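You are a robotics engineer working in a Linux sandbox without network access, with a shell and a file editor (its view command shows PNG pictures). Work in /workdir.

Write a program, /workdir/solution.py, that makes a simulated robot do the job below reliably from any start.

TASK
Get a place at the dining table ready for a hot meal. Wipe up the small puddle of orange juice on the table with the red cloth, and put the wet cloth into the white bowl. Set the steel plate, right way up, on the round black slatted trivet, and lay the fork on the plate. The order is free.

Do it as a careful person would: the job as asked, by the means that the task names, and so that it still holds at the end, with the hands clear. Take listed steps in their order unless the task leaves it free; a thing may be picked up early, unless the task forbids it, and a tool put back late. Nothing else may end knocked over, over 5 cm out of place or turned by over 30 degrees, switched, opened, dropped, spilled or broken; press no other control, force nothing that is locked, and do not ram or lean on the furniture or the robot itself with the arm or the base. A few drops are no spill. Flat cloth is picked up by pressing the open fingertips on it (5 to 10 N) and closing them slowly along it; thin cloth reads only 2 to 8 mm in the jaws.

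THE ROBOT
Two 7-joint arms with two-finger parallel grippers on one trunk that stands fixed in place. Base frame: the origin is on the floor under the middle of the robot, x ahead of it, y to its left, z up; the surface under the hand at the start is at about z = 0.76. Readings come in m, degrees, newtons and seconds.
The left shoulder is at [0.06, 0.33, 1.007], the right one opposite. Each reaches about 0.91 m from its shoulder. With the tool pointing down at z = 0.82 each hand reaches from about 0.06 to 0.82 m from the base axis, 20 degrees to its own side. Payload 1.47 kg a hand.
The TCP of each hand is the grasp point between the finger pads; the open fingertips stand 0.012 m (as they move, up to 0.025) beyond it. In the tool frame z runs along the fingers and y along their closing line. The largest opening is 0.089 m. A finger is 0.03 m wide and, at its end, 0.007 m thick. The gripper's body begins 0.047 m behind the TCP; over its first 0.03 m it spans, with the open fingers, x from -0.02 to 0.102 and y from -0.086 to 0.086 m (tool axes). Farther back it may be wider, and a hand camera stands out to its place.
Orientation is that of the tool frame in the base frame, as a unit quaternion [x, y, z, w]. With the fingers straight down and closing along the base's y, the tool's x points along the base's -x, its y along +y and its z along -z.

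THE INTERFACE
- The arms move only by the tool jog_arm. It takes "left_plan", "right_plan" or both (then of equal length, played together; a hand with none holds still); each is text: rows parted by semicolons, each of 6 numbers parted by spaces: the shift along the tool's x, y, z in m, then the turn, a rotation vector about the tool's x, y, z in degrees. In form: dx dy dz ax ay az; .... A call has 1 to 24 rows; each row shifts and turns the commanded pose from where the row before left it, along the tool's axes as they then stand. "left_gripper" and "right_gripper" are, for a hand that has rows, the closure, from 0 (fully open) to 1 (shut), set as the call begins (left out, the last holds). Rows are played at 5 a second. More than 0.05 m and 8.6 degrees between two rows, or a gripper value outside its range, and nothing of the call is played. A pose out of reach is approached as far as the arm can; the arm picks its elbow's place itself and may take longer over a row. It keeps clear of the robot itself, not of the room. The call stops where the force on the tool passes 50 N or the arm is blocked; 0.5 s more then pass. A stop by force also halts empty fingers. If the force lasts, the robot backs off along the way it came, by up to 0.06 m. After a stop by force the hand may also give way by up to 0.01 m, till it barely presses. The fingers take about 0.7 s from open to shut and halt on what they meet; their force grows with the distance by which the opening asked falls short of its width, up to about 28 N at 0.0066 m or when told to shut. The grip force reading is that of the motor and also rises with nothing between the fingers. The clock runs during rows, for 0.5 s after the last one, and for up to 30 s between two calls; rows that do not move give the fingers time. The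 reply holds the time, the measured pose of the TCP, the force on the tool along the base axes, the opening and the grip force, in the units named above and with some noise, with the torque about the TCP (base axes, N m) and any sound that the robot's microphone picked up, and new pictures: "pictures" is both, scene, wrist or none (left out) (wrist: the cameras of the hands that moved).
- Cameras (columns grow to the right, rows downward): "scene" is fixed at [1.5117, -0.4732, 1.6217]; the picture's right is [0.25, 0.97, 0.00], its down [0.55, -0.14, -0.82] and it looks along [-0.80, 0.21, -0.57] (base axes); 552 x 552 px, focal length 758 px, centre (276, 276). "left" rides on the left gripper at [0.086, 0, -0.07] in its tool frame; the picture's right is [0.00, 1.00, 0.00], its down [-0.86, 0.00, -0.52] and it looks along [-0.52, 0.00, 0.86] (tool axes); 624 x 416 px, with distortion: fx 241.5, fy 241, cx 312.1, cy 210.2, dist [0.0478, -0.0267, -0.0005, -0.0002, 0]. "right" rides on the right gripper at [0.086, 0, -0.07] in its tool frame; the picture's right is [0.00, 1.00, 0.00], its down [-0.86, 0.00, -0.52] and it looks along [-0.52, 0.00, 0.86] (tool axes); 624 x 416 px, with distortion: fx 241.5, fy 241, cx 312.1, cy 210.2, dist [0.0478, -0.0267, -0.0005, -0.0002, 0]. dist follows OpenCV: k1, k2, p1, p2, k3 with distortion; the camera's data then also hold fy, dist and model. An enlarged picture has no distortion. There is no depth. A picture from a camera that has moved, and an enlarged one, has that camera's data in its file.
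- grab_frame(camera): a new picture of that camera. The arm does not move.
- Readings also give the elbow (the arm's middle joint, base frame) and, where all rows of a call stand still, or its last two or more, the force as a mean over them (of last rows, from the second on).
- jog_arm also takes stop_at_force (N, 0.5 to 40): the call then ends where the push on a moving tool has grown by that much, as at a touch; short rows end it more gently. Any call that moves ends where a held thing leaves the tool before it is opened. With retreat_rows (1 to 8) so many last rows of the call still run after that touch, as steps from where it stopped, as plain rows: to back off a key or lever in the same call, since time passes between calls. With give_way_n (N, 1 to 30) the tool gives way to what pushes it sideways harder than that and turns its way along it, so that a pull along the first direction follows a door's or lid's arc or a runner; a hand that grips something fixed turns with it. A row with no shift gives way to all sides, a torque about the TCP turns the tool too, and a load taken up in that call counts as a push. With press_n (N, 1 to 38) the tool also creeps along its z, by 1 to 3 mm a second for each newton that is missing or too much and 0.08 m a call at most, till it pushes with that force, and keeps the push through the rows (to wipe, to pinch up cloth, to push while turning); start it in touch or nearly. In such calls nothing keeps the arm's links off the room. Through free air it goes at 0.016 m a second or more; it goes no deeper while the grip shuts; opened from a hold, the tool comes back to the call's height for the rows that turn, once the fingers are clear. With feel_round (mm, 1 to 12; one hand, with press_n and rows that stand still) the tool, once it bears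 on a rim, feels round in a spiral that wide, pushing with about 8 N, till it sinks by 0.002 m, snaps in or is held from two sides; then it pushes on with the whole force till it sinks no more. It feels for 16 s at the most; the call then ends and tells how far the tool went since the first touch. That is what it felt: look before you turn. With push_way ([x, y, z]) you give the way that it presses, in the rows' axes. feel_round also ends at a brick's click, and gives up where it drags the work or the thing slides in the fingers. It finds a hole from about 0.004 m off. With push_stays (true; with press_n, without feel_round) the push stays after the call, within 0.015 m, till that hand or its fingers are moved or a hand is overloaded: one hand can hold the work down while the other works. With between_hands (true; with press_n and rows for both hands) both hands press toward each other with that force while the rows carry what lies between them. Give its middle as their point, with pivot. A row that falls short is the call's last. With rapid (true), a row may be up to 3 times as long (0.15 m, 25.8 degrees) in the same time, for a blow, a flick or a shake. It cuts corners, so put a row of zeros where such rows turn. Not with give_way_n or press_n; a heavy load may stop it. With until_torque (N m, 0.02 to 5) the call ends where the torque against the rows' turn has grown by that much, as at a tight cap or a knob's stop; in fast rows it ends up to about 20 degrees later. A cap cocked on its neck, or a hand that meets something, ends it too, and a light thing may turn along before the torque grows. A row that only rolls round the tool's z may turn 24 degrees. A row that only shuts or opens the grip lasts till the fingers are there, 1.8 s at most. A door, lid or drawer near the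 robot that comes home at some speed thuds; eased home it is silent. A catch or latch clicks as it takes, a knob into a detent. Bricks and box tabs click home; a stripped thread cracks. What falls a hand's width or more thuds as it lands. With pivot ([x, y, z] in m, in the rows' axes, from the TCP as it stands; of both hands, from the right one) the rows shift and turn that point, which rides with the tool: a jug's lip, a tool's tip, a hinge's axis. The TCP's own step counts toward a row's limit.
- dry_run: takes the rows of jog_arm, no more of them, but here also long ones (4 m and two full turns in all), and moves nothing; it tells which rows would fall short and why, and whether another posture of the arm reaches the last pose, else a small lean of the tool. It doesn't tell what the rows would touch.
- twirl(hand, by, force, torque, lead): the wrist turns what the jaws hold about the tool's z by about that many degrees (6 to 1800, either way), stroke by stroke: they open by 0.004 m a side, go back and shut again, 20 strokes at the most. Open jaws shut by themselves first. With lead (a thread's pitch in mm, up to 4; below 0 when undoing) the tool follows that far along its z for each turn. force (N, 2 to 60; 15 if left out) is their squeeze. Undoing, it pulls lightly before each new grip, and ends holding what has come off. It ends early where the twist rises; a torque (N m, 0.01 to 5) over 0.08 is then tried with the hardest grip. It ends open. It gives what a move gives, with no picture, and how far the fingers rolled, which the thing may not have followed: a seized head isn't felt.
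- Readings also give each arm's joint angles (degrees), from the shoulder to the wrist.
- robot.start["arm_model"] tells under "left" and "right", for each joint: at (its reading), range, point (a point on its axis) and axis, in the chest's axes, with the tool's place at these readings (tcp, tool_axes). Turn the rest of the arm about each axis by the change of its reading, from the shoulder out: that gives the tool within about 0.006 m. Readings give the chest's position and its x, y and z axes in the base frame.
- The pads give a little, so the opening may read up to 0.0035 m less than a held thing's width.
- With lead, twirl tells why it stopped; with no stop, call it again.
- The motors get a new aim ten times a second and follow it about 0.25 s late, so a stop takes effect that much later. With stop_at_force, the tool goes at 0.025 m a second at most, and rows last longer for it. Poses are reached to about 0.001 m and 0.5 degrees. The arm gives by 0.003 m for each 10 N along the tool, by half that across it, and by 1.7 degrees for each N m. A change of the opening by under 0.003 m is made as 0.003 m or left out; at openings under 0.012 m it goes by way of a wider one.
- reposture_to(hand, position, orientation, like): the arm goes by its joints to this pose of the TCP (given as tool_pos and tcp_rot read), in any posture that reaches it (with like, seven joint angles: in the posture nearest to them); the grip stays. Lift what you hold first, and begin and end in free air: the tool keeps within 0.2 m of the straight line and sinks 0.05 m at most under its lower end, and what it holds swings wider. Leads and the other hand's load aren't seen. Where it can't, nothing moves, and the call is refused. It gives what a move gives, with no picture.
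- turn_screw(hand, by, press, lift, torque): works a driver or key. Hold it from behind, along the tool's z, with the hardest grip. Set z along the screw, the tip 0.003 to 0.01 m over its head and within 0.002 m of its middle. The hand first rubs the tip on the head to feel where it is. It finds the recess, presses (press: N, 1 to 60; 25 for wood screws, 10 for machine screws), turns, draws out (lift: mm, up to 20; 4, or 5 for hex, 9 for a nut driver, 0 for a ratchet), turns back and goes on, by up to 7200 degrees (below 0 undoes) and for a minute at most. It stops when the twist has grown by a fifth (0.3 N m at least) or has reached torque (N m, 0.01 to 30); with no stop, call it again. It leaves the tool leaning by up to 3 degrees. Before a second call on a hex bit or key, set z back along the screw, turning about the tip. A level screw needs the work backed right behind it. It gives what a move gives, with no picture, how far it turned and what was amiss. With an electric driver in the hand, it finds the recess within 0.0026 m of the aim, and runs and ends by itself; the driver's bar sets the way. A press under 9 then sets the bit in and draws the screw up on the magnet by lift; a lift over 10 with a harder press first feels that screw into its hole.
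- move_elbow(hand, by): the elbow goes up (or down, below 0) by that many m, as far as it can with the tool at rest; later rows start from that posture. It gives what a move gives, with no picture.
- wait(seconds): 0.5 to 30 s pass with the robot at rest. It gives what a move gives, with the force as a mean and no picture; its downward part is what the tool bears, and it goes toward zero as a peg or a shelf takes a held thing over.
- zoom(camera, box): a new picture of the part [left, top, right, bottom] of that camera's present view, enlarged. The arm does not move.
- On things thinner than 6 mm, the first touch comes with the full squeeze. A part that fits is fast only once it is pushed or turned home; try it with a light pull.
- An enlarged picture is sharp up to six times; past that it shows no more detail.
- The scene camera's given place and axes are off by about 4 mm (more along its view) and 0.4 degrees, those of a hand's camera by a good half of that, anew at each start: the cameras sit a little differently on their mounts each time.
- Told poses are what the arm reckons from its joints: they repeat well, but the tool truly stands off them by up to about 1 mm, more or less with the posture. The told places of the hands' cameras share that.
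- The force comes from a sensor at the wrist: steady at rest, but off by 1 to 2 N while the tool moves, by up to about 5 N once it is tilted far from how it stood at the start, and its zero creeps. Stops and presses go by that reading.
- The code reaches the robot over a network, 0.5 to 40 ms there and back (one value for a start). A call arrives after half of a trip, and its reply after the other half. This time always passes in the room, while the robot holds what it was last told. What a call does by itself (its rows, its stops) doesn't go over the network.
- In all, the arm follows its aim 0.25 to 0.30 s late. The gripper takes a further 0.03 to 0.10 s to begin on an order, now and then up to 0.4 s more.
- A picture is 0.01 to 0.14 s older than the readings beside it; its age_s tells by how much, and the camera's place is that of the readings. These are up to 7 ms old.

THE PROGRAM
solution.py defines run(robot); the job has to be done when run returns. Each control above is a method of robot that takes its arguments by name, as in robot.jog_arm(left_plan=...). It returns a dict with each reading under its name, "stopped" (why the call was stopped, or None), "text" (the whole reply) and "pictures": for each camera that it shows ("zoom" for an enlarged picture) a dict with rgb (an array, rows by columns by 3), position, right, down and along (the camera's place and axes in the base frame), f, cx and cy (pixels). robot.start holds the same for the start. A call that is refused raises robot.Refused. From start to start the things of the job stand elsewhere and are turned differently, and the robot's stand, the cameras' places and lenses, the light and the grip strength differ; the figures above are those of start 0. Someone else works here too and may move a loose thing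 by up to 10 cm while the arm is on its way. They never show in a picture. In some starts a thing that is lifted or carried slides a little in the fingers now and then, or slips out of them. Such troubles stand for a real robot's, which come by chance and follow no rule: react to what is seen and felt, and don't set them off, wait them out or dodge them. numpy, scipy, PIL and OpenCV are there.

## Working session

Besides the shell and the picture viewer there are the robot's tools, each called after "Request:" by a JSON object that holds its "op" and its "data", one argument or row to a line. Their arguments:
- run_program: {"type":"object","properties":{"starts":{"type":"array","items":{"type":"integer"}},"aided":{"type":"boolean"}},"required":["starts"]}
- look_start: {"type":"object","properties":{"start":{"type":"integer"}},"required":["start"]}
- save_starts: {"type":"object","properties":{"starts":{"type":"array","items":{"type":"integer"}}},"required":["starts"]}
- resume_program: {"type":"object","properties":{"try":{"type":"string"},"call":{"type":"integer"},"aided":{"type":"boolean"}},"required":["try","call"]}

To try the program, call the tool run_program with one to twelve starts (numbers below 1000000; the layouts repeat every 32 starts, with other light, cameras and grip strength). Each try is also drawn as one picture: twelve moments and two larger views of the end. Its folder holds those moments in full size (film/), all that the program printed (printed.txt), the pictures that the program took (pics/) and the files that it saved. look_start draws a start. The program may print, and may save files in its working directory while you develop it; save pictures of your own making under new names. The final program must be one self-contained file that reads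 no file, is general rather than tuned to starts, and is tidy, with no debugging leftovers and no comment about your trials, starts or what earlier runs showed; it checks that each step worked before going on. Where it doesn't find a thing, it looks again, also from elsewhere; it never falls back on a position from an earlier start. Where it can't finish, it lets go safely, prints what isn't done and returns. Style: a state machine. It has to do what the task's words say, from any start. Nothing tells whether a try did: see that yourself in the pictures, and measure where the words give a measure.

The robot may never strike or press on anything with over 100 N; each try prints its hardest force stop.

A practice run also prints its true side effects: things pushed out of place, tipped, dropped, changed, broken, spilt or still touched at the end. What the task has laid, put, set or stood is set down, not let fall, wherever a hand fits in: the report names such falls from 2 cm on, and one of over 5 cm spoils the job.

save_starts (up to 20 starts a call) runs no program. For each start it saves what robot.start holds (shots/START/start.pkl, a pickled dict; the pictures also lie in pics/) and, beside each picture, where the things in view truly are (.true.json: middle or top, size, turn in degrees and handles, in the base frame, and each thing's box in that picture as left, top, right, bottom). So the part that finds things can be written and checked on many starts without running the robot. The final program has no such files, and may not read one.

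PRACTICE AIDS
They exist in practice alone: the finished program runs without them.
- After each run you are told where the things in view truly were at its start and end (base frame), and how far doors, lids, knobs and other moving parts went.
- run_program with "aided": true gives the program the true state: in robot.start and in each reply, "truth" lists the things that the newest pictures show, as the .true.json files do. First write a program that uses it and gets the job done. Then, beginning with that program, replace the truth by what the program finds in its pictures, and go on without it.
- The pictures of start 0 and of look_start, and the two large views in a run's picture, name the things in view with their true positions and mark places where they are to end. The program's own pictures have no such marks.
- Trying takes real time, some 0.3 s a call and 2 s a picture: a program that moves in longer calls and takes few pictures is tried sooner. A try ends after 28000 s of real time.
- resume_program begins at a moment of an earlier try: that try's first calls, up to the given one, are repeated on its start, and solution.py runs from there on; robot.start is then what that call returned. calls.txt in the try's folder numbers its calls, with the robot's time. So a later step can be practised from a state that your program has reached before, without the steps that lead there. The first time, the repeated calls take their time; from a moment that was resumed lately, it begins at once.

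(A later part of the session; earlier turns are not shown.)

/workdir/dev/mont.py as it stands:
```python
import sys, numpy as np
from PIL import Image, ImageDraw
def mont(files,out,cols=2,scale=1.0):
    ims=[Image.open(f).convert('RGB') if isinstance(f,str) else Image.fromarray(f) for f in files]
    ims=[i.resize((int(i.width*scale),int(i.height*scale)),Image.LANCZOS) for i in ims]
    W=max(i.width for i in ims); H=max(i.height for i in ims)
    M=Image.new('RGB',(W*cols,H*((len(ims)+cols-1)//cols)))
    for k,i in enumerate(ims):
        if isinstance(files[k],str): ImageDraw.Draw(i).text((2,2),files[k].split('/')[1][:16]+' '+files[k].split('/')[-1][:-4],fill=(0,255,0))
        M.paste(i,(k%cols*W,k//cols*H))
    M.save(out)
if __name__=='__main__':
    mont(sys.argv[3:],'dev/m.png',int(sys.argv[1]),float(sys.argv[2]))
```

```bash
cd /workdir && cat src/e_robot.py src/f_scene.py
```

```text
# ---------------------------------------------------------------- moving and looking

class Hand:
    """One arm with its gripper and camera."""

    def __init__(self, rig, side):
        self.rig, self.side = rig, side
        self.model = Kinematics(rig.robot.start, side)
        self.sign = np.sign(self.model.shoulder[1])
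        self.caution = 0.0      # narrows the shoulder's limits once the upper arm has met something
        self.dead_ends = []     # poses at which the arm could not go on
        inward = heading(-42 * self.sign)
        self.parked = (at((0.43, 0.38 * self.sign), TABLE + 0.43),
                       tool_axes(0.84 * inward - UP, inward))
        self.parked_balls = self.model.balls(self.model.posture(*self.parked), 0.015)
        self.parked_balls[:, 3] += ARM_MARGIN

    def reading(self, name):
        return self.rig.readings[f"{self.side}_{name}"]

    @property
    def pose(self):
        axes = Rot.from_quat(self.reading("tcp_rot")).as_matrix()
        return np.array(self.reading("tool_pos")), axes

    @property
    def joints(self):
        return np.radians(self.reading("joint angles"))

    @property
    def opening(self):
        return float(self.reading("gripper_width"))

    @property
    def push_from_below(self):
        return float(self.reading("ft_force")[2])

    def outward(self, point):
        """The level direction from this arm's shoulder to a point."""
        return unit(at(point[:2] - self.model.shoulder[:2], 0.0))

    def leaning(self, point, lean):
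        """Fingers down but leaning away from the shoulder, with the camera on the far side."""
        out, lean = self.outward(point), np.radians(lean)
        return tool_axes(out * np.sin(lean) - UP * np.cos(lean), out)

    def posture(self, p, R):
        q = self.model.posture(p, R)
        return q if q is not None and self.allows(q) else None

    def shoulder_room(self, q):
        """Degrees left before the upper arm, or the housing at its side, comes near a chair."""
        deepest, widest = SHOULDER_LIMITS[self.side]
        swing, lean = np.degrees([-self.sign * q[0], q[1]])
        dip = np.degrees(np.arctan2(np.sin(q[1]) * np.cos(q[0]), np.cos(q[1])))
        return min(deepest - dip - 0.3 * max(swing, 0),
                   widest - swing - 0.3 * max(lean, 0)) - self.caution

    def allows(self, q):
        return self.model.margin(q) > 6 and self.shoulder_room(q) > 0

    def follow(self, poses, q):
        """The postures in which the arm would pass through the poses from q, or None."""
        postures, last = [], self.model.forward(q)[:2]
        for pose in poses:
            for p, R in between(last, pose, 0.05, 15):
                q = self.model.solve(p, R, q)
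                if q is None or not self.allows(q):
                    return None
                postures.append(q)
            last = pose
        return postures

    def dead_ends_near(self, poses):
        return sum(any(pose_gap(pose, end) < 0.07 for pose in poses) for end in self.dead_ends)

    def give_up(self, why):
        """End the step; unless the load has merely slipped, later plans avoid this pose."""
        if "left the tool" not in why:
            self.dead_ends.append(self.pose)
        raise StepFailed(f"the {self.side} arm {why}")

    def jog(self, rows, opening=None, **options):
        """Play rows; returns why they were stopped, or None."""
        if opening is not None:
            options[f"{self.side}_gripper"] = float(np.clip(1 - opening / FULL_OPENING, 0, 1))
        for i in range(0, len(rows), 24):
            plan = "; ".join(" ".join(f"{v:.5f}" for v in row) for row in rows[i:i + 24])
            stopped = self.rig.call("jog_arm", **{f"{self.side}_plan": plan}, **options)["stopped"]
            if stopped and "upper arm" in stopped:
                debug("blocked", self, np.degrees(self.joints), self.shoulder_room(self.joints), self.reading("elbow"))
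                self.caution += max(0.0, self.shoulder_room(self.joints) + 3)
            if stopped:
                return stopped
        return None

    def rows(self, poses, step):
        rows, last = [], self.pose
        for pose in poses:
            for p, R in between(last, pose, step, min(8.0, 300 * step)):
                swing = Rot.from_matrix(last[1].T @ R).as_rotvec(degrees=True)
                rows.append(np.r_[last[1].T @ (p - last[0]), swing])
                last = p, R
        return rows

    def go(self, *poses, step=0.035, opening=None, **options):
        """Move through the poses in straight lines; the last one has to be reached."""
        stopped = self.jog(self.rows(poses, step), opening, **options)
        if stopped:
            self.give_up(f"was {stopped}")
        if pose_gap(self.pose, poses[-1]) > (0.04 if "press_n" in options else 0.015):
            self.give_up("fell short of its aim")

    def feel(self, *poses, force, step=0.005, opening=None):
        """Move slowly through the poses until the push reaches `force`; True if it did."""
        stopped = self.jog(self.rows(poses, step), opening, stop_at_force=force)
        if stopped and "as much as was asked" not in stopped:
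            self.give_up(f"was {stopped}")
        return bool(stopped)

    def shift(self, by, **options):
        p, R = self.pose
        self.go((p + by, R), **options)

    def grip(self, opening, rows=3):
        self.jog([np.zeros(6)] * rows, opening)

    def aloft(self, p, R):
        """A pose at travelling height from which the arm can go straight to the given one."""
        for back in np.arange(0.0, 0.25, 0.04):
            high = at(p - back * self.outward(p), max(p[2], TRAVEL_HEIGHT))
            q = self.posture(high, R)
            if q is not None and self.follow([(p, R)], q):
                return high, q
        return None, None

    def rise(self):
        p, R = self.pose
        if p[2] < TRAVEL_HEIGHT - 0.01:
            high, _ = self.aloft(p, R)
            high = at(p - 0.1 * self.outward(p), TRAVEL_HEIGHT) if high is None else high
            first = at(p + 0.1 * (high - p), max(p[2], TABLE + 0.13))
            self.jog(self.rows([(first, R), (high, R)], 0.035))

    def fly(self, p, R, opening):
        """Take the empty hand to a pose well above the table, from wherever it is."""
        here, axes = self.pose
        near = gap(here, p) < 0.15 and Rot.from_matrix(axes.T @ R).magnitude() < 0.7
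        if not (near and here[2] > TABLE + 0.11 and self.follow([(p, R)], self.joints)):
            high, q = self.aloft(p, R)
            if high is None:
                raise StepFailed(f"the {self.side} arm has no way to its aim")
            self.rise()
            reply = self.rig.call("reposture_to", hand=self.side, position=high.tolist(),
                                  orientation=Rot.from_matrix(R).as_quat().tolist(),
                                  like=np.degrees(q).tolist())
            if reply["stopped"]:
                self.give_up(f"was {reply['stopped']}")
        self.go((p, R), opening=opening)

    def park(self):
        """Wait high on the arm's own side, with the camera on the table."""
        if np.linalg.norm(self.pose[0] - self.parked[0]) > 0.01:
            self.fly(*self.parked, opening=0.015)

    def travel(self, p, R, opening=None):
        """Go to a pose over the table, once the other hand is out of the way."""
        self.rig.other(self).park()
        self.fly(p, R, opening)

    def viewpoint(self, target, distance):
        """A pose whose camera looks as steeply as it can at a point, clear of the fingers."""
        for lean in (14, 5, 24, -5, 34, -15, 44, 54):
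            R = self.leaning(target, lean)
            p = target - distance * (R @ unit([-0.26, 0.0, 0.97])) - R @ CAMERA_PLACE
            q = self.posture(p, R)
            if q is None or self.model.margin(q) <= 25 or self.dead_ends_near([(p, R)]):
                continue
            if self.aloft(p, R)[0] is not None:
                return p, R
        return None


class Rig:
    """The robot: its two hands, its cameras and its newest readings."""

    def __init__(self, robot):
        self.robot = robot
        self.readings = dict(robot.start)
        self.hands = {side: Hand(self, side) for side in SIDES}
        self.corrections = dict.fromkeys(CAMERAS, np.eye(3))

    def call(self, name, **arguments):
        try:
            reply = getattr(self.robot, name)(**arguments)
        except self.robot.Refused as refusal:
            raise StepFailed(f"{name} was refused: {refusal}") from refusal
        self.readings.update(reply)
        return reply

    def other(self, hand):
        return self.hands[SIDES[1 - SIDES.index(hand.side)]]

    def park(self):
        for hand in self.hands.values():
            hand.park()

    def view(self, picture, camera):
        balls = [hand.model.balls(hand.joints, hand.opening, with_camera=side != camera)
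                 for side, hand in self.hands.items()]
        return View(picture, camera, np.vstack(balls), self.corrections[camera])

    def look(self, camera):
        return self.view(self.call("grab_frame", camera=camera)["pictures"][camera], camera)

    def look_all(self):
        return [self.look(camera) for camera in CAMERAS]

    def look_closely(self, point, distance):
        """A view from right above a point by the nearer hand that can take one, or None."""
        for hand in sorted(self.hands.values(), key=lambda h: gap(h.model.shoulder, point)):
            pose = hand.viewpoint(point, distance)
            if pose is not None:
                hand.travel(*pose)
                return self.look(hand.side)
        return None

    def zoom(self, wide, point, reach):
        """An enlarged picture of what lies within `reach` of a point of the wide view."""
        half = max(reach / wide.pixel_size(point), 45.0)
        size = np.array(wide.rgb.shape[1::-1])
        half = min(half, size.min() / 2 - 1)
        middle = np.clip(wide.project(point), half, size - half)
        box = [int(v) for v in (*(middle - half), *(middle + half))]
        reply = self.call("zoom", camera=wide.camera, box=box)
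        return self.view(reply["pictures"]["zoom"], wide.camera)



# ---------------------------------------------------------------- what is known of the table

SEARCH_SPOTS = ((0.60, -0.15), (0.60, 0.12), (0.58, -0.45), (0.84, -0.20), (0.80, 0.10),
                (0.38, -0.15))


class Obstacles:
    """Upright shapes on the table, each as its height and a map of distances to it."""

    def __init__(self, grid, shapes):
        self.grid = grid
        self.maps = [(height, ndimage.distance_transform_edt(~mask) * grid.cell)
                     for mask, height in shapes if mask.any()]

    def distances(self, points):
        cells = tuple(self.grid.cells(points).T)
        return [(height, distance[cells]) for height, distance in self.maps]

    def clearance(self, balls):
        return min(((np.hypot(beside, np.maximum(0, balls[:, 2] - TABLE - height))
                     - balls[:, 3]).min() for height, beside in self.distances(balls)), default=1.0)

    def tallest(self, start, end, radius):
        """The height of the tallest shape within `radius` of a straight way."""
        way = np.linspace(start[:2], end[:2], 20)
        return max((h for h, beside in self.distances(way) if beside.min() < radius), default=0.0)


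class Scene:
    """Where the things are.  Round things are given by the centre of their rim."""

    def __init__(self, rig):
        self.rig = rig
        self.grid = Grid(*WORK_AREA, 0.005)
        self.plate = self.trivet = self.bowl = self.fork = self.cloth = self.puddle = None
        self.plate_slope = np.zeros(2)
        self.fork_hint = self.spill = None
        self.table_dry = self.cloth_in_bowl = False
        self.top = self.clutter = None
        self.close_ranges = cycle((0.27, 0.31, 0.29))   # so that a second look is a new one

    @property
    def plate_on_trivet(self):
        return (self.plate is not None and self.trivet is not None
                and gap(self.plate, self.trivet) < (0.035 if self.fork_on_plate else 0.02))

    @property
    def fork_on_plate(self):
        return (self.plate is not None and self.fork is not None
                and gap(self.fork.centre, self.plate) < 0.05)

    @property
    def cloth_at_bowl(self):
        return (self.bowl is not None and self.cloth is not None
                and gap(self.cloth.centre, self.bowl) < 0.15)

    def rounds(self):
        """The round things whose places are known, each with its centre."""
        things = (PLATE, self.plate), (TRIVET, self.trivet), (BOWL, self.bowl)
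        return [(thing, centre) for thing, centre in things if centre is not None]

    def align_camera(self):
        """Correct the fixed camera's data by the rims, which the hands see more steeply."""
        self.rig.park()
        views = self.rig.look_all()
        self.find_plate(views)
        self.find_bowl(views)
        rims = [centre + circle(thing.radius) for thing, centre in self.rounds()]
        if len(rims) > 1:
            correction, score = fit_camera(views[-1], rims)
            debug("align", np.degrees(Rot.from_matrix(correction).as_rotvec()), score)
            if score > 0.35:
                self.rig.corrections[views[-1].camera] = correction

    def survey(self):
        """Find everything anew, looking from more places while something is missing."""
        self.rig.park()
        views = self.rig.look_all()
        self.check_spill(views)
        self.fork = None
        self.take_in(views, views)
        if self.fork is None and self.fork_hint is not None:
            self.inspect_fork()
        for spot in SEARCH_SPOTS:
            things = self.plate, self.trivet, self.bowl, self.fork, self.cloth, self.spill
            if all(thing is not None for thing in things):
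                break
            view = self.rig.look_closely(at(spot, TABLE), 0.35)
            if view is not None:
                views.append(view)
                self.take_in(views, [view])
        self.map_table(views)
        self.check_bowl()

    def take_in(self, views, fresh):
        """Update the places from the views; only the fresh ones can be enlarged."""
        self.find_plate(views)
        self.find_bowl(views)
        grid = Grid(*WORK_AREA, 0.003)
        cloths = filter(None, (find_cloth(view, grid) for view in views))
        self.cloth = max(cloths, key=lambda c: c[1] ** 2 * c[0].area, default=[None])[0]
        if self.spill is None:
            self.spill = self.puddle = find_puddle(views)
        if self.fork is None:
            self.spot_fork(fresh)

    def find_plate(self, views, near=None):
        """Find the plate and the trivet, which may lie partly or wholly under it."""
        found = [find_round(views, PLATE, lift, near=near) for lift in (0, TRIVET.height)]
        rough, score = max(found, key=lambda each: each[1])
        if score < 0.3:
            self.plate = None
            return
        debug("rough plate", rough, score)
        if not self.find_trivet(views, rough) and near is None and self.trivet is not None:
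            self.trivet = self.trivet if gap(self.trivet, rough) < 0.2 else None
        rough, self.plate_slope = settle_plate(views, rough, self.trivet)
        self.plate = fit_rim(views, rough, circle(PLATE.radius, self.plate_slope))

    def find_trivet(self, views, plate):
        """Look for the trivet on the table top, near its last place if there is one.

        A sliver that shows from under the plate is trusted only to tell of a clear move.
        """
        views = [view.past(plate, PLATE.radius + 0.01) for view in views]
        rough, score = find_round(views, TRIVET, near=self.trivet)
        debug('rough trivet', rough, score)
        on_table = self.top is None or (self.top & self.grid.mask([rough])).any()
        if score < 0.33 or not on_table:
            return False
        if self.trivet is None or gap(rough, plate) > 0.1 or gap(rough, self.trivet) > 0.025:
            self.trivet = fit_rim(views, rough, circle(TRIVET.radius))
        return True

    def find_bowl(self, views, near=None):
        others = [(centre, thing.radius) for thing, centre in self.rounds() if thing is not BOWL]
        rough, score = find_round(views, BOWL, others=others, near=near)
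        debug("rough bowl", rough, score)
        views = [view.blind_to(is_red(view.rgb)) for view in views]
        self.bowl = fit_rim(views, rough, circle(BOWL.radius)) if score > 0.25 else None

    def spot_fork(self, views):
        """Enlarge the fork's last place, then whatever looks like cutlery, till tines show."""
        def places():
            if self.fork_hint is not None:
                yield from ((view, self.fork_hint, 0.1) for view in views)
            for view in views:
                yield from ((view, stick, 0.025) for stick in find_sticks(view))

        self.fork = None
        for view, place, reach in places():
            if view.sees(place + circle(0.08)).mean() > 0.7:
                close = self.rig.zoom(view, place, 0.11 + reach)
                self.fork = find_fork(close, place, reach, self.plate)
                if self.fork is not None:
                    self.fork_hint = self.fork.centre
                    return

    def inspect_fork(self):
        """Look from close above at the fork's last place, where it may also lie on its side."""
        view = self.rig.look_closely(self.fork_hint, next(self.close_ranges))
        if view is None:
            return
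        self.spot_fork([view])
        for place in [] if self.fork else [*find_sticks(view), self.plate]:
            if place is not None and gap(place, self.fork_hint) < 0.12:
                self.fork = self.fork or find_fork_on_side(view, place, self.plate)

    def cloth_unmoved(self, views):
        """Whether the views still show red where the cloth lay."""
        place = self.grid.shrink(self.grid.mask(self.cloth.points), 0.01)
        flat = [view.from_above(self.grid, TABLE + 0.012) for view in views]
        rgb, seen = map(np.array, zip(*flat))
        debug("still", share(is_red(rgb), seen & place), [round(share(is_red(r), s & place),2) for r,s in zip(rgb,seen)], (seen&place).sum(axis=(1,2)))
        return not (seen & place).any() or share(is_red(rgb), seen & place) > 0.7

    def check_spill(self, views):
        """Look for juice, enlarged, in those fresh views in which the puddle's place is bare."""
        if self.spill is None:
            return
        place = at(self.spill.centre, TABLE)
        grid = Grid.around(place, 0.15, 0.0015)
        spot, clear = grid.grow(grid.mask(self.spill.points), 0.01), []
        for view in views:
            rgb, seen = view.from_above(grid, TABLE)
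            bare = share(seen & (rgb.mean(axis=-1) > 0.5) & ~is_red(rgb), spot)
            debug("bare", view.camera, bare)
            if bare > 0.9:
                clear.append(self.rig.zoom(view, place, 0.15))
        left = [patch for view in clear for patch in find_juice(view, grid, 0.00005)
                if gap(patch.centre, place) < 0.1]
        if clear:
            self.table_dry = not left
            self.puddle = max(left, key=lambda patch: patch.area, default=self.puddle)

    def check_bowl(self):
        """If the cloth is at the bowl, look from above whether it is all inside."""
        self.cloth_in_bowl = False
        view = self.rig.look_closely(self.bowl, 0.28) if self.cloth_at_bowl else None
        if view is not None:
            grid = Grid.around(self.bowl, 0.2, 0.002)
            rgb, seen = view.from_above(grid, self.bowl[2])
            red = grid.grow(grid.shrink(is_red(rgb) & seen, 0.003), 0.003)
            self.cloth_in_bowl = share(grid.distance(self.bowl) < BOWL.radius + 0.012, red) > 0.9

    def shapes(self):
        """The known things by name: where each stands, and how tall it is."""
        grid = self.grid
        shapes = {thing.name: (grid.distance(centre) < thing.radius, centre[2] - TABLE)
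                  for thing, centre in self.rounds()}
        if self.fork is not None:
            line = np.linspace(-0.09, 0.09, 40)[:, None] * heading(self.fork.angle)
            shapes["fork"] = grid.grow(grid.mask(self.fork.centre + line), 0.01), 0.022
        if self.cloth is not None:
            shapes["cloth"] = grid.mask(self.cloth.points), 0.04
        return shapes

    def map_table(self, views):
        """Outline the table top, and mark what else stands on it."""
        grid = self.grid
        flat = [view.from_above(grid, TABLE) for view in views]
        bare = sum(seen & is_table(rgb) for rgb, seen in flat)
        looks = sum(seen for _, seen in flat)
        top = max(patches((bare > 0) & (2 * bare >= looks), grid, 0.0), key=np.sum)
        hull = cv2.convexHull(cv2.findNonZero(top.astype(np.uint8)))
        self.top = cv2.fillConvexPoly(np.zeros(grid.shape, np.uint8), hull, 1) > 0
        clutter = grid.shrink(self.top, 0.01) & (looks > 0) & (bare == 0)
        known = [mask for mask, _ in self.shapes().values()]
        for mask in known + ([] if self.spill is None else [grid.mask(self.spill.points)]):
            clutter &= ~grid.grow(mask, 0.03)
        self.clutter = grid.grow(grid.shrink(clutter, 0.005), 0.005)

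    def obstacles(self, *left_out):
        """What a hand has to avoid; a chair is taken to stand at the edge by the trivet."""
        shapes = {**self.shapes(), "clutter": (self.clutter, 0.06)}
        if self.trivet is not None:
            off_table = ~self.grid.grow(self.top, 0.02)
            shapes["chair"] = off_table & (self.grid.distance(self.trivet) < 0.27), 0.25
        return Obstacles(self.grid, [s for name, s in shapes.items() if name not in left_out])
```

```bash
cd /workdir && cat src/a_head.py src/z_debug.py dev/faults.py dev/fault.py dev/ed.py; ls; ls dev
```

```text
"""Get a place at the dining table ready for a hot meal.

The steel plate goes on the trivet and the fork on the plate; the puddle is wiped up with
the red cloth, which then goes into the bowl.  A state machine runs these steps.  Each step
looks just before it acts and again afterwards, and is repeated if it has not worked.
Lengths are in metres, in the robot's base frame; angles are in degrees unless noted.
"""
import copy
from collections import Counter, namedtuple
from contextlib import suppress
from itertools import cycle, product, starmap

import cv2
import numpy as np
from scipy import ndimage, signal
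from scipy.spatial.transform import Rotation as Rot

UP = np.array([0.0, 0.0, 1.0])
SIDES = ("right", "left")
CAMERAS = (*SIDES, "scene")
TABLE = 0.76
WORK_AREA = ((0.15, -0.80), (1.15, 0.50))
FULL_OPENING = 0.0887
EMPTY_GRIP = 0.0015
TRAVEL_HEIGHT = TABLE + 0.30                # above the chair backs
# How far the upper arm may dip and swing outward; the left one has a chair back to clear.
SHOULDER_LIMITS = {"right": (85, 175), "left": (54, 38)}
ARM_MARGIN = 0.06                           # the robot lets its arms come no nearer each other

# "contrast" is the step in brightness at the rim; the trivet's tells it from a shadow.
Round = namedtuple("Round", "name radius height contrast")
PLATE = Round("plate", 0.115, 0.026, 0.02)
TRIVET = Round("trivet", 0.090, 0.017, 0.075)
BOWL = Round("bowl", 0.074, 0.067, 0.02)
PLATE_FOOT = 0.072
FORK_HALF = 0.0975


class StepFailed(Exception):
    """A step cannot go on from here; the state machine decides what comes next."""


# ---------------------------------------------------------------- geometry

def unit(v):
    v = np.asarray(v, float)
    return v / np.linalg.norm(v)


def at(xy, z):
    return np.array([xy[0], xy[1], z], float)


def heading(angle):
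    """The level unit vector at this angle from the base's x."""
    return np.array([np.cos(np.radians(angle)), np.sin(np.radians(angle)), 0.0])


def bearing(v):
    return np.degrees(np.arctan2(v[1], v[0]))


def gap(a, b):
    """Distance between two points as seen from above."""
    return float(np.hypot(a[0] - b[0], a[1] - b[1]))


def turn(axis, angle):
    return Rot.from_rotvec(unit(axis) * np.radians(angle)).as_matrix()


def turned(pose, pivot, rotation):
    p, R = pose
    return pivot + rotation @ (p - pivot), rotation @ R


def moved(pose, by):
    return pose[0] + by, pose[1]


def tool_axes(along, camera_side):
    """The tool frame whose fingers point `along`, with the camera toward `camera_side`."""
    z = unit(along)
    x = unit(camera_side - z * (z @ camera_side))
    return np.column_stack([x, np.cross(z, x), z])


def pose_gap(a, b):
    """How far two poses lie apart; a turn of 6 degrees counts as about a centimetre."""
    return np.linalg.norm(a[0] - b[0]) + 0.1 * Rot.from_matrix(a[1].T @ b[1]).magnitude()


def between(start, end, step, turn_step):
    """Evenly spaced poses that lead from one pose (left out) to another."""
    (p0, R0), (p1, R1) = start, end
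    swing = Rot.from_matrix(R0.T @ R1).as_rotvec()
    n = int(np.ceil(max(np.linalg.norm(p1 - p0) / step,
                        np.degrees(np.linalg.norm(swing)) / turn_step, 1.0)))
    return [(p0 + (p1 - p0) * i / n, R0 @ Rot.from_rotvec(swing * i / n).as_matrix())
            for i in range(1, n + 1)]


# ---------------------------------------------------------------- the robot's shape

def tip_reach(opening):
    """How far the fingertips stand beyond the TCP; they swing on a 55 mm link."""
    return float(np.sqrt(0.055 ** 2 - (opening / 2 - 0.0089) ** 2)) - 0.030


def finger_balls(opening):
    """The fingers as balls (x, y, z, radius) in the tool frame."""
    y, tip = opening / 2, tip_reach(opening)
    return np.array([(x, s * (y + 0.005), tip - back, 0.009)
                     for s in (-1, 1) for x in (-0.008, 0.008)
                     for back in (0.008, 0.020, 0.032, 0.044)])


def gripper_balls(opening):
    """Finger links and housing as balls in the tool frame."""
    y, tip = opening / 2, tip_reach(opening)
    links = [(x, s * (y + out), tip - back, r) for s in (-1, 1) for x in (-0.008, 0.008)
             for out, back, r in ((0.014, 0.046, 0.014), (0.022, 0.060, 0.015),
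                                  (0.034, 0.074, 0.016))]
    return np.array(links + [(0, -0.025, -0.088, 0.043), (0, 0.025, -0.088, 0.043),
                             (-0.015, 0, -0.12, 0.05)])


CAMERA_BALLS = np.array([(0.090, 0, -0.076, 0.028), (0.06, 0, -0.11, 0.02)])
CAMERA_PLACE = np.array([0.086, 0.0, -0.07])


def placed(balls, p, R):
    return np.column_stack([p + balls[:, :3] @ R.T, balls[:, 3]])


class Kinematics:
    """One arm's joint model, in the base frame; joint angles are in radians."""

    def __init__(self, start, side):
        model = start["arm_model"][side]
        origin, chest = np.array(start["chest position"]), np.array(start["chest axes"])
        self.zero = np.radians(model["at"])
        self.low, self.high = np.radians(model["range"]).T
        self.points = origin + np.array(model["point"]) @ chest
        self.axes = np.array([unit(a) for a in np.array(model["axis"]) @ chest])
        self.tcp = origin + np.array(model["tcp"]) @ chest
        self.tool = Rot.from_matrix((np.array(model["tool_axes"]) @ chest).T).as_matrix()
        self.shoulder = self.points[0]
        self.cross = np.array([np.cross(np.eye(3), a) for a in self.axes])

    def forward(self, q):
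        """TCP position and axes, and each joint's point and axis."""
        d = (q - self.zero)[:, None, None]
        turns = np.eye(3) + np.sin(d) * self.cross + (1 - np.cos(d)) * (self.cross @ self.cross)
        R, t = np.eye(3), np.zeros(3)
        points, axes = np.empty((7, 3)), np.empty((7, 3))
        for i in range(7):
            points[i], axes[i] = R @ self.points[i] + t, R @ self.axes[i]
            R = R @ turns[i]
            t = points[i] - R @ self.points[i]
        return R @ self.tcp + t, R @ self.tool, points, axes

    def solve(self, p, R, q, steps=25):
        """The posture near q that reaches the pose, or None."""
        for _ in range(steps):
            p0, R0, points, axes = self.forward(q)
            error = np.r_[p - p0, 0.3 * Rot.from_matrix(R @ R0.T).as_rotvec()]
            size = np.linalg.norm(error)
            if size < 5e-4:
                return q
            J = np.vstack([np.cross(axes, p0 - points).T, 0.3 * axes.T])
            step = J.T @ np.linalg.solve(J @ J.T + (1e-5 + 0.02 * size) * np.eye(6), error)
            q = q + step * min(1.0, 0.5 / np.abs(step).max())
        return None

    def margin(self, q):
        """Degrees left to the nearest joint limit, or to a stretched elbow."""
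        return np.degrees(min((q - self.low).min(), (self.high - q).min(), q[3] - 0.5))

    def posture(self, p, R):
        """An elbow-up posture for the pose that is clear of the joint limits, or None."""
        wrist = p - 0.2 * R[:, 2] - self.shoulder
        reach = np.hypot(wrist[0], wrist[1])
        if np.linalg.norm(wrist) > 0.74:
            return None
        q = np.array([np.arctan2(wrist[1], wrist[0]) * self.axes[0][2], 2.2 * reach - 0.75,
                      0.0, 2.9 - 2.5 * reach, 0.0, 1.0, 0.0])
        _, R0, _, axes = self.forward(q)
        roll = Rot.from_matrix(R @ R0.T).as_quat(canonical=True)
        q[6] = 2 * np.arctan2(roll[:3] @ axes[6], roll[3])
        q = self.solve(p, R, q, steps=40)
        if q is None:
            return None
        q = (q + np.pi) % (2 * np.pi) - np.pi
        return q if self.margin(q) > 10 else None

    def link_balls(self, q):
        """The arm from the wrist back to the shoulder as balls in the base frame."""
        _, R, points, _ = self.forward(q)
        chain = [points[6], points[6] - 0.097 * R[:, 2], points[5], points[3], self.shoulder]
        return np.array([(*(a + (b - a) * t), 0.058) for a, b in zip(chain, chain[1:])
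                         for t in np.linspace(0, 1, 2 + int(np.linalg.norm(b - a) / 0.07))])

    def stand_balls(self):
        return np.array([(*(self.shoulder - UP * drop), 0.07) for drop in (0, 0.08, 0.16, 0.24)])

    def balls(self, q, opening, with_camera=True):
        p, R = self.forward(q)[:2]
        hand = [finger_balls(opening), gripper_balls(opening)] + [CAMERA_BALLS] * with_camera
        return np.vstack([placed(np.vstack(hand), p, R), self.link_balls(q), self.stand_balls()])


_LOG=open('log.txt','w')
_print=print
def print(*a,**k):
    _print(*a,**k)
    if 'file' not in k: _print(*a,file=_LOG,flush=True)

def debug(*items):
    out=[]
    for i in items:
        if isinstance(i,Hand): out.append(f"{np.round(i.pose[0],4)} w{i.opening:.4f} F{np.round(i.reading('ft_force'),1)} g{i.reading('finger_force')} m{i.model.margin(i.joints):.0f} q{np.degrees(i.joints[:3]).round()}")
        elif isinstance(i,float): out.append(f"{i:.4f}")
        else: out.append(str(i))
    print("   .",*out,file=_LOG,flush=True)
np.set_printoptions(precision=3,suppress=True)

def report(job):
    s=job.scene
    debug('plate',s.plate,'trivet',s.trivet,'bowl',s.bowl,'fork',s.fork and (s.fork.centre,round(s.fork.angle)),'cloth',s.cloth and (s.cloth.centre,round(s.cloth.area,4)),'puddle',s.puddle and (s.puddle.centre,round(s.puddle.area,5)),'dry',s.table_dry,'in',s.cloth_in_bowl)


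import pickle
_BALLS=[]
_view=Rig.view
def _logged_view(self,picture,camera):
    v=_view(self,picture,camera); _BALLS.append((camera,v.balls)); pickle.dump(_BALLS,open('balls.pkl','wb')); return v
Rig.view=_logged_view

class Faulty(Job):
    done=False
    def survey(self):
        r=super().survey()
        t=self.rig.robot.grab_frame(camera='scene')['truth']; t=t['things'] if isinstance(t,dict) else t
        debug('TRUTH',[(x['name'],x['centre'],x.get('yaw'),x.get('tilt')) for x in t if x['name'] in('steel plate','trivet','fork','cereal bowl')]); return r
    def once(self,*names):
        if not self.done and FAULT in names:
            self.done=True; print('   FAULT',FAULT); return True
    def drop(self,w=0.03):
        self.hand.grip(w)
        if isinstance(self.hold,ForkHold): self.scene.fork_hint=at(self.hand.pose[0],TABLE)
        self.hold=None; raise StepFailed('dropped on purpose')
    def take_fork(self):
        global AWKWARD
        if self.once('push'):
            s=self.scene; s.inspect_fork(); f=s.fork
            if f is None: self.done=False; raise StepFailed('gone')
            hand,(over,press,drawn)=plan_drag(s); self.hand=hand
            hand.travel(*over,opening=0.0); hand.go(moved(press,0.03*UP)); hand.feel(moved(press,-0.005*UP),force=3)
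            p,R=hand.pose; way=unit(press[0]-drawn[0])
            for d in np.arange(0.08,-0.01,-0.01):
                if hand.follow([(p+d*way,R)],hand.joints): break
            debug('push',hand.side,d)
            hand.go(*[(p,R)]*8,(p+d*way,R),step=0.008,press_n=6,push_way=(R.T@-UP).tolist()); hand.shift(0.05*UP,step=0.01)
            s.fork_hint=f.centre+d*way; self.force=True
            return self.survey
        if getattr(self,'force',False) or self.once('drag'):
            self.force=False; self.scene.inspect_fork()
            if self.scene.fork is not None:
                self.tries["the fork is not on the plate"]=99; return self.drag_fork
            self.force=True
        if FAULT in('off7','off3','off-3') and not self.done:
            global fit_fork
            real=fit_fork; d={'off7':-0.07,'off3':-0.035,'off-3':0.022}[FAULT]
            def fake(view,places,angle,plate,spread=(0.02,0.02,10),roll=0):
                f,sc=real(view,places,angle,plate,spread,roll)
                return f,sc
            global fork_grasp
            rg=fork_grasp; calls=[]
            import inspect
            def shifted(fork,hold):
                g=rg(fork,hold); fr=inspect.stack()[1]
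                if fr.function=='take_fork' and 'seen' in fr.frame.f_locals:
                    self.done=True; print('   FAULT',FAULT)
                    fr.frame.f_locals['seen'].centre[:]+=d*heading(fork.angle); return rg(fork,hold)
                return g
            fork_grasp=shifted
            try: return super().take_fork()
            finally: fork_grasp=rg
        return super().take_fork()
    def check_fork_seat(self,fork,most_tip=0):
        if self.hold is not None and self.once('tip','tip2','tip-'):
            f0,grasp=self.hold; h=self.hand; sg=-1 if FAULT=='tip-' else 1; ang=sg*(32 if FAULT=='tip2' else 42)
            top=h.pose; low=carrying(grasp,f0,fork._replace(centre=at(fork.centre,TABLE+0.02)))
            tip=low[0]+tip_reach(0.005)*low[1][:,2]
            P=turned(low,tip,turn(fork_axes(fork)[:,1],-ang))
            debug('tipping',h.follow([low,P],h.joints) is not None)
            if h.follow([low,P],h.joints): h.go(low,P,step=0.005); h.go(moved(P,0.06*UP),top,step=0.02)
        return super().check_fork_seat(fork,most_tip)
    def lay_fork(self):
        s,h,(fork,grasp)=self.scene,self.hand,self.hold
        if self.once('side'):
            low=carrying(grasp,fork,fork._replace(centre=fork_lift(s,fork)[1].centre+0.02*UP))
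            c=fork_lift(s,fork)[1].centre+0.028*UP
            for sg in (1,-1):
                P=turned(low,c,turn(heading(fork.angle),sg*50))
                if h.follow([low,P],h.joints): break
            h.go(low,P); self.drop()
        if self.once('high'):
            p,R=h.pose; c=fork_lift(s,fork)[-1].centre
            h.go(turned((p+0.03*UP,R),c,turn(heading(fork.angle),35))); self.drop()
        if self.once('rim','rim2','rim3'):
            d={'rim':0.075,'rim2':0.11,'rim3':0.055}[FAULT]
            c=s.plate+d*unit(at(fork.centre-s.plate,0))+0.02*UP
            h.go(carrying(grasp,fork,fork._replace(centre=c))); self.drop()
        if self.once('droop','droop2','rear'):
            self.hold=ForkHold(fork._replace(pitch=fork.pitch+{'droop':32,'droop2':42,'rear':-28}[FAULT]),grasp)
            top=fork_lift(s,fork)[-1]
            P=carrying(grasp,self.hold.fork,top); h.go(P,step=0.01)
        r=super().lay_fork()
        return r
    def set_plate(self):
        s,h=self.scene,self.hand
        if self.once('p_half','p_off','p_near','p_3','p_8'):
            d={'p_half':0.12,'p_off':0.05,'p_near':0.17,'p_3':0.02,'p_8':0.08}[FAULT]
            c=at(s.trivet+d*unit(at(s.plate-s.trivet,0)),plate_carry_height(s))
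            h.go(rim_pose(c,self.hold,CARRY_SLOPE,RIM_GRIP),step=0.02); h.grip(0.06); self.drop(0.06)
        return super().set_plate()
    def wipe(self):
        s,h=self.scene,self.hand
        if self.once('c_puddle'):
            h.go((at(s.puddle.centre,h.pose[0][2]),h.leaning(s.puddle.centre,22))); self.drop(0.05)
        if self.once('c_here'): self.drop(0.05)
        return super().wipe()
    def stow_cloth(self):
        s,h=self.scene,self.hand
        if self.once('c_rim','c_rim2','c_in'):
            d={'c_rim':0.075,'c_rim2':0.11,'c_in':0.03}[FAULT]
            h.go(moved(plan_stow(s,h,self.hold.hang)[0],d*unit(at(at(s.puddle.centre,0)-at(s.bowl,0),0)))); self.drop(0.05)
        return super().stow_cloth()

def run(robot):
    global FAULT
    t=robot.start['truth']; t=t['things'] if isinstance(t,dict) else t
    p=[x['centre'] for x in t if x['name']=='steel plate'][0]
    FAULT=min(FAULTS,key=lambda f:gap(f[0],p))[1]
    job=Faulty(robot)
    if FAULT in('push','drag','none'):
        for i in (0,2,3): job.tries[job.goals()[i].complaint]=99
    if FAULT=='forkfirst': job.tries["the plate is not on the trivet"]=4
    if FAULT=='nomargin':
        for h in job.rig.hands.values(): h.parked_balls[:,3]-=ARM_MARGIN
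    job.run()
# usage: fault.py start:name ...
import sys,os; sys.path.insert(0,'dev'); from tab import truth
os.system('sh dev/build.sh')
F=[(truth(int(a.split(':')[0])%32)['steel plate']['centre'],a.split(':')[1]) for a in sys.argv[1:]]
open('solution.py','a').write(f'\nFAULTS={[(list(map(float,c)),n) for c,n in F]}\n'+open('dev/faults.py').read())
def sub(f,a,b,n=1):
    s=open(f).read(); assert s.count(a)>=1,(f,a); open(f,'w').write(s.replace(a,b,n))
def cut(f,a,b,new):
    s=open(f).read(); i=s.index(a); j=s.index(b,i) if b else len(s); open(f,'w').write(s[:i]+new+s[j:])
dev
log.txt
pics
runs
shots
solution.py
src
start0
aid.py
align.pkl
build.sh
common.py
ed.py
ends.py
exp1.py
exp2.py
fault.py
faults.py
ff_new.pkl
ff_old.pkl
final.sh
final_1.py
final_2.py
final_3.py
final_4.py
final_5.py
final_6.py
geo.py
held.pkl
kin.py
last.sh
last_fault.py
lib0.py
log.sh
m.png
m2.png
mont.py
o.png
seed.sh
sheet.py
sheet2.py
sheet_0.png
sheet_12.png
sheet_18.png
sheet_6.png
src_v10
src_v2
src_v3
src_v4
src_v5
src_v6
src_v7
src_v8
src_v9
t1.py
t10.py
t11.py
t12.pkl
t12.py
t13.py
t14.py
t15.py
t16.py
t17.py
t18.pkl
t18.py
t18b.py
t19.pkl
t19.py
t2.py
t20.py
t21.py
t22.py
t23.py
t24.py
t25.py
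t26.pkl
t26.py
t27.py
t28.py
t29.py
t3.py
t30.py
t31.py
t32.py
t33.py
t4.py
t40.py
t41.py
t42.py
t43.py
t44.py
t45.py
t46.py
t47.py
t48.py
t49.py
t5.py
t50.py
t51.py
t52.py
t53.py
t54.py
t55.py
t56.py
t57.py
t58.py
t59.py
t6.py
t60.py
t7.py
t8.py
t9.py
tab.py
unused.py
v1.py
w.png
```

```bash
cd /workdir && ls runs | tail -30; cat dev/ends.py; for d in runs/052*413*; do echo $d; cat $d/printed.txt; done
```

```text
049_start399
049_start400
049_start401
049_start402
049_start403
050_start404
050_start405
050_start406
050_start407
050_start408
050_start409
050_start410
050_start411
051_start403
051_start406
051_start408
052_start412
052_start413
052_start414
052_start415
052_start416
052_start417
052_start418
052_start419
052_start420
052_start421
052_start422
052_start423
053_start412
053_start413
import sys,glob,os
sys.path.insert(0,'dev')
from mont import mont
fs=[]
for d in sorted(glob.glob('runs/'+sys.argv[1]+'*')):
    fs.append(sorted(glob.glob(d+'/pics/*_scene.png'),key=lambda f:int(os.path.basename(f).split('_')[0]))[-1])
mont(fs,'dev/m.png',4,float(sys.argv[2]) if len(sys.argv)>2 else 0.7)
runs/052_start413
   0.0 s  begin
   6.8 s  survey
   6.8 s  take_plate
  26.3 s  set_plate
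  39.3 s  survey
  43.8 s  take_fork
          the fork is no longer where it was
  60.5 s  let_go
  63.4 s  survey
  69.9 s  take_fork
          the fork is not in the grip (0.0000 m)
  98.4 s  let_go
 101.2 s  survey
 107.0 s  take_fork
          the left arm was stopped in row 3 (left hand): the arm was blocked (upper arm on something outside); the commanded pose is now the measured one
 137.1 s  let_go
 139.9 s  survey
 145.6 s  take_fork
 153.2 s  drag_fork
 186.3 s  survey
 192.0 s  take_cloth
 215.8 s  wipe
          there is no clear way to wipe the puddle
 215.8 s  let_go
 226.2 s  survey
 231.7 s  take_cloth
          the cloth is no longer where it was
 242.8 s  let_go
 245.7 s  survey
 303.6 s  take_fork
 334.6 s  lay_fork
 349.1 s  survey
 403.6 s  finish
Not done: the puddle is not wiped up; the cloth is not in the bowl.
```

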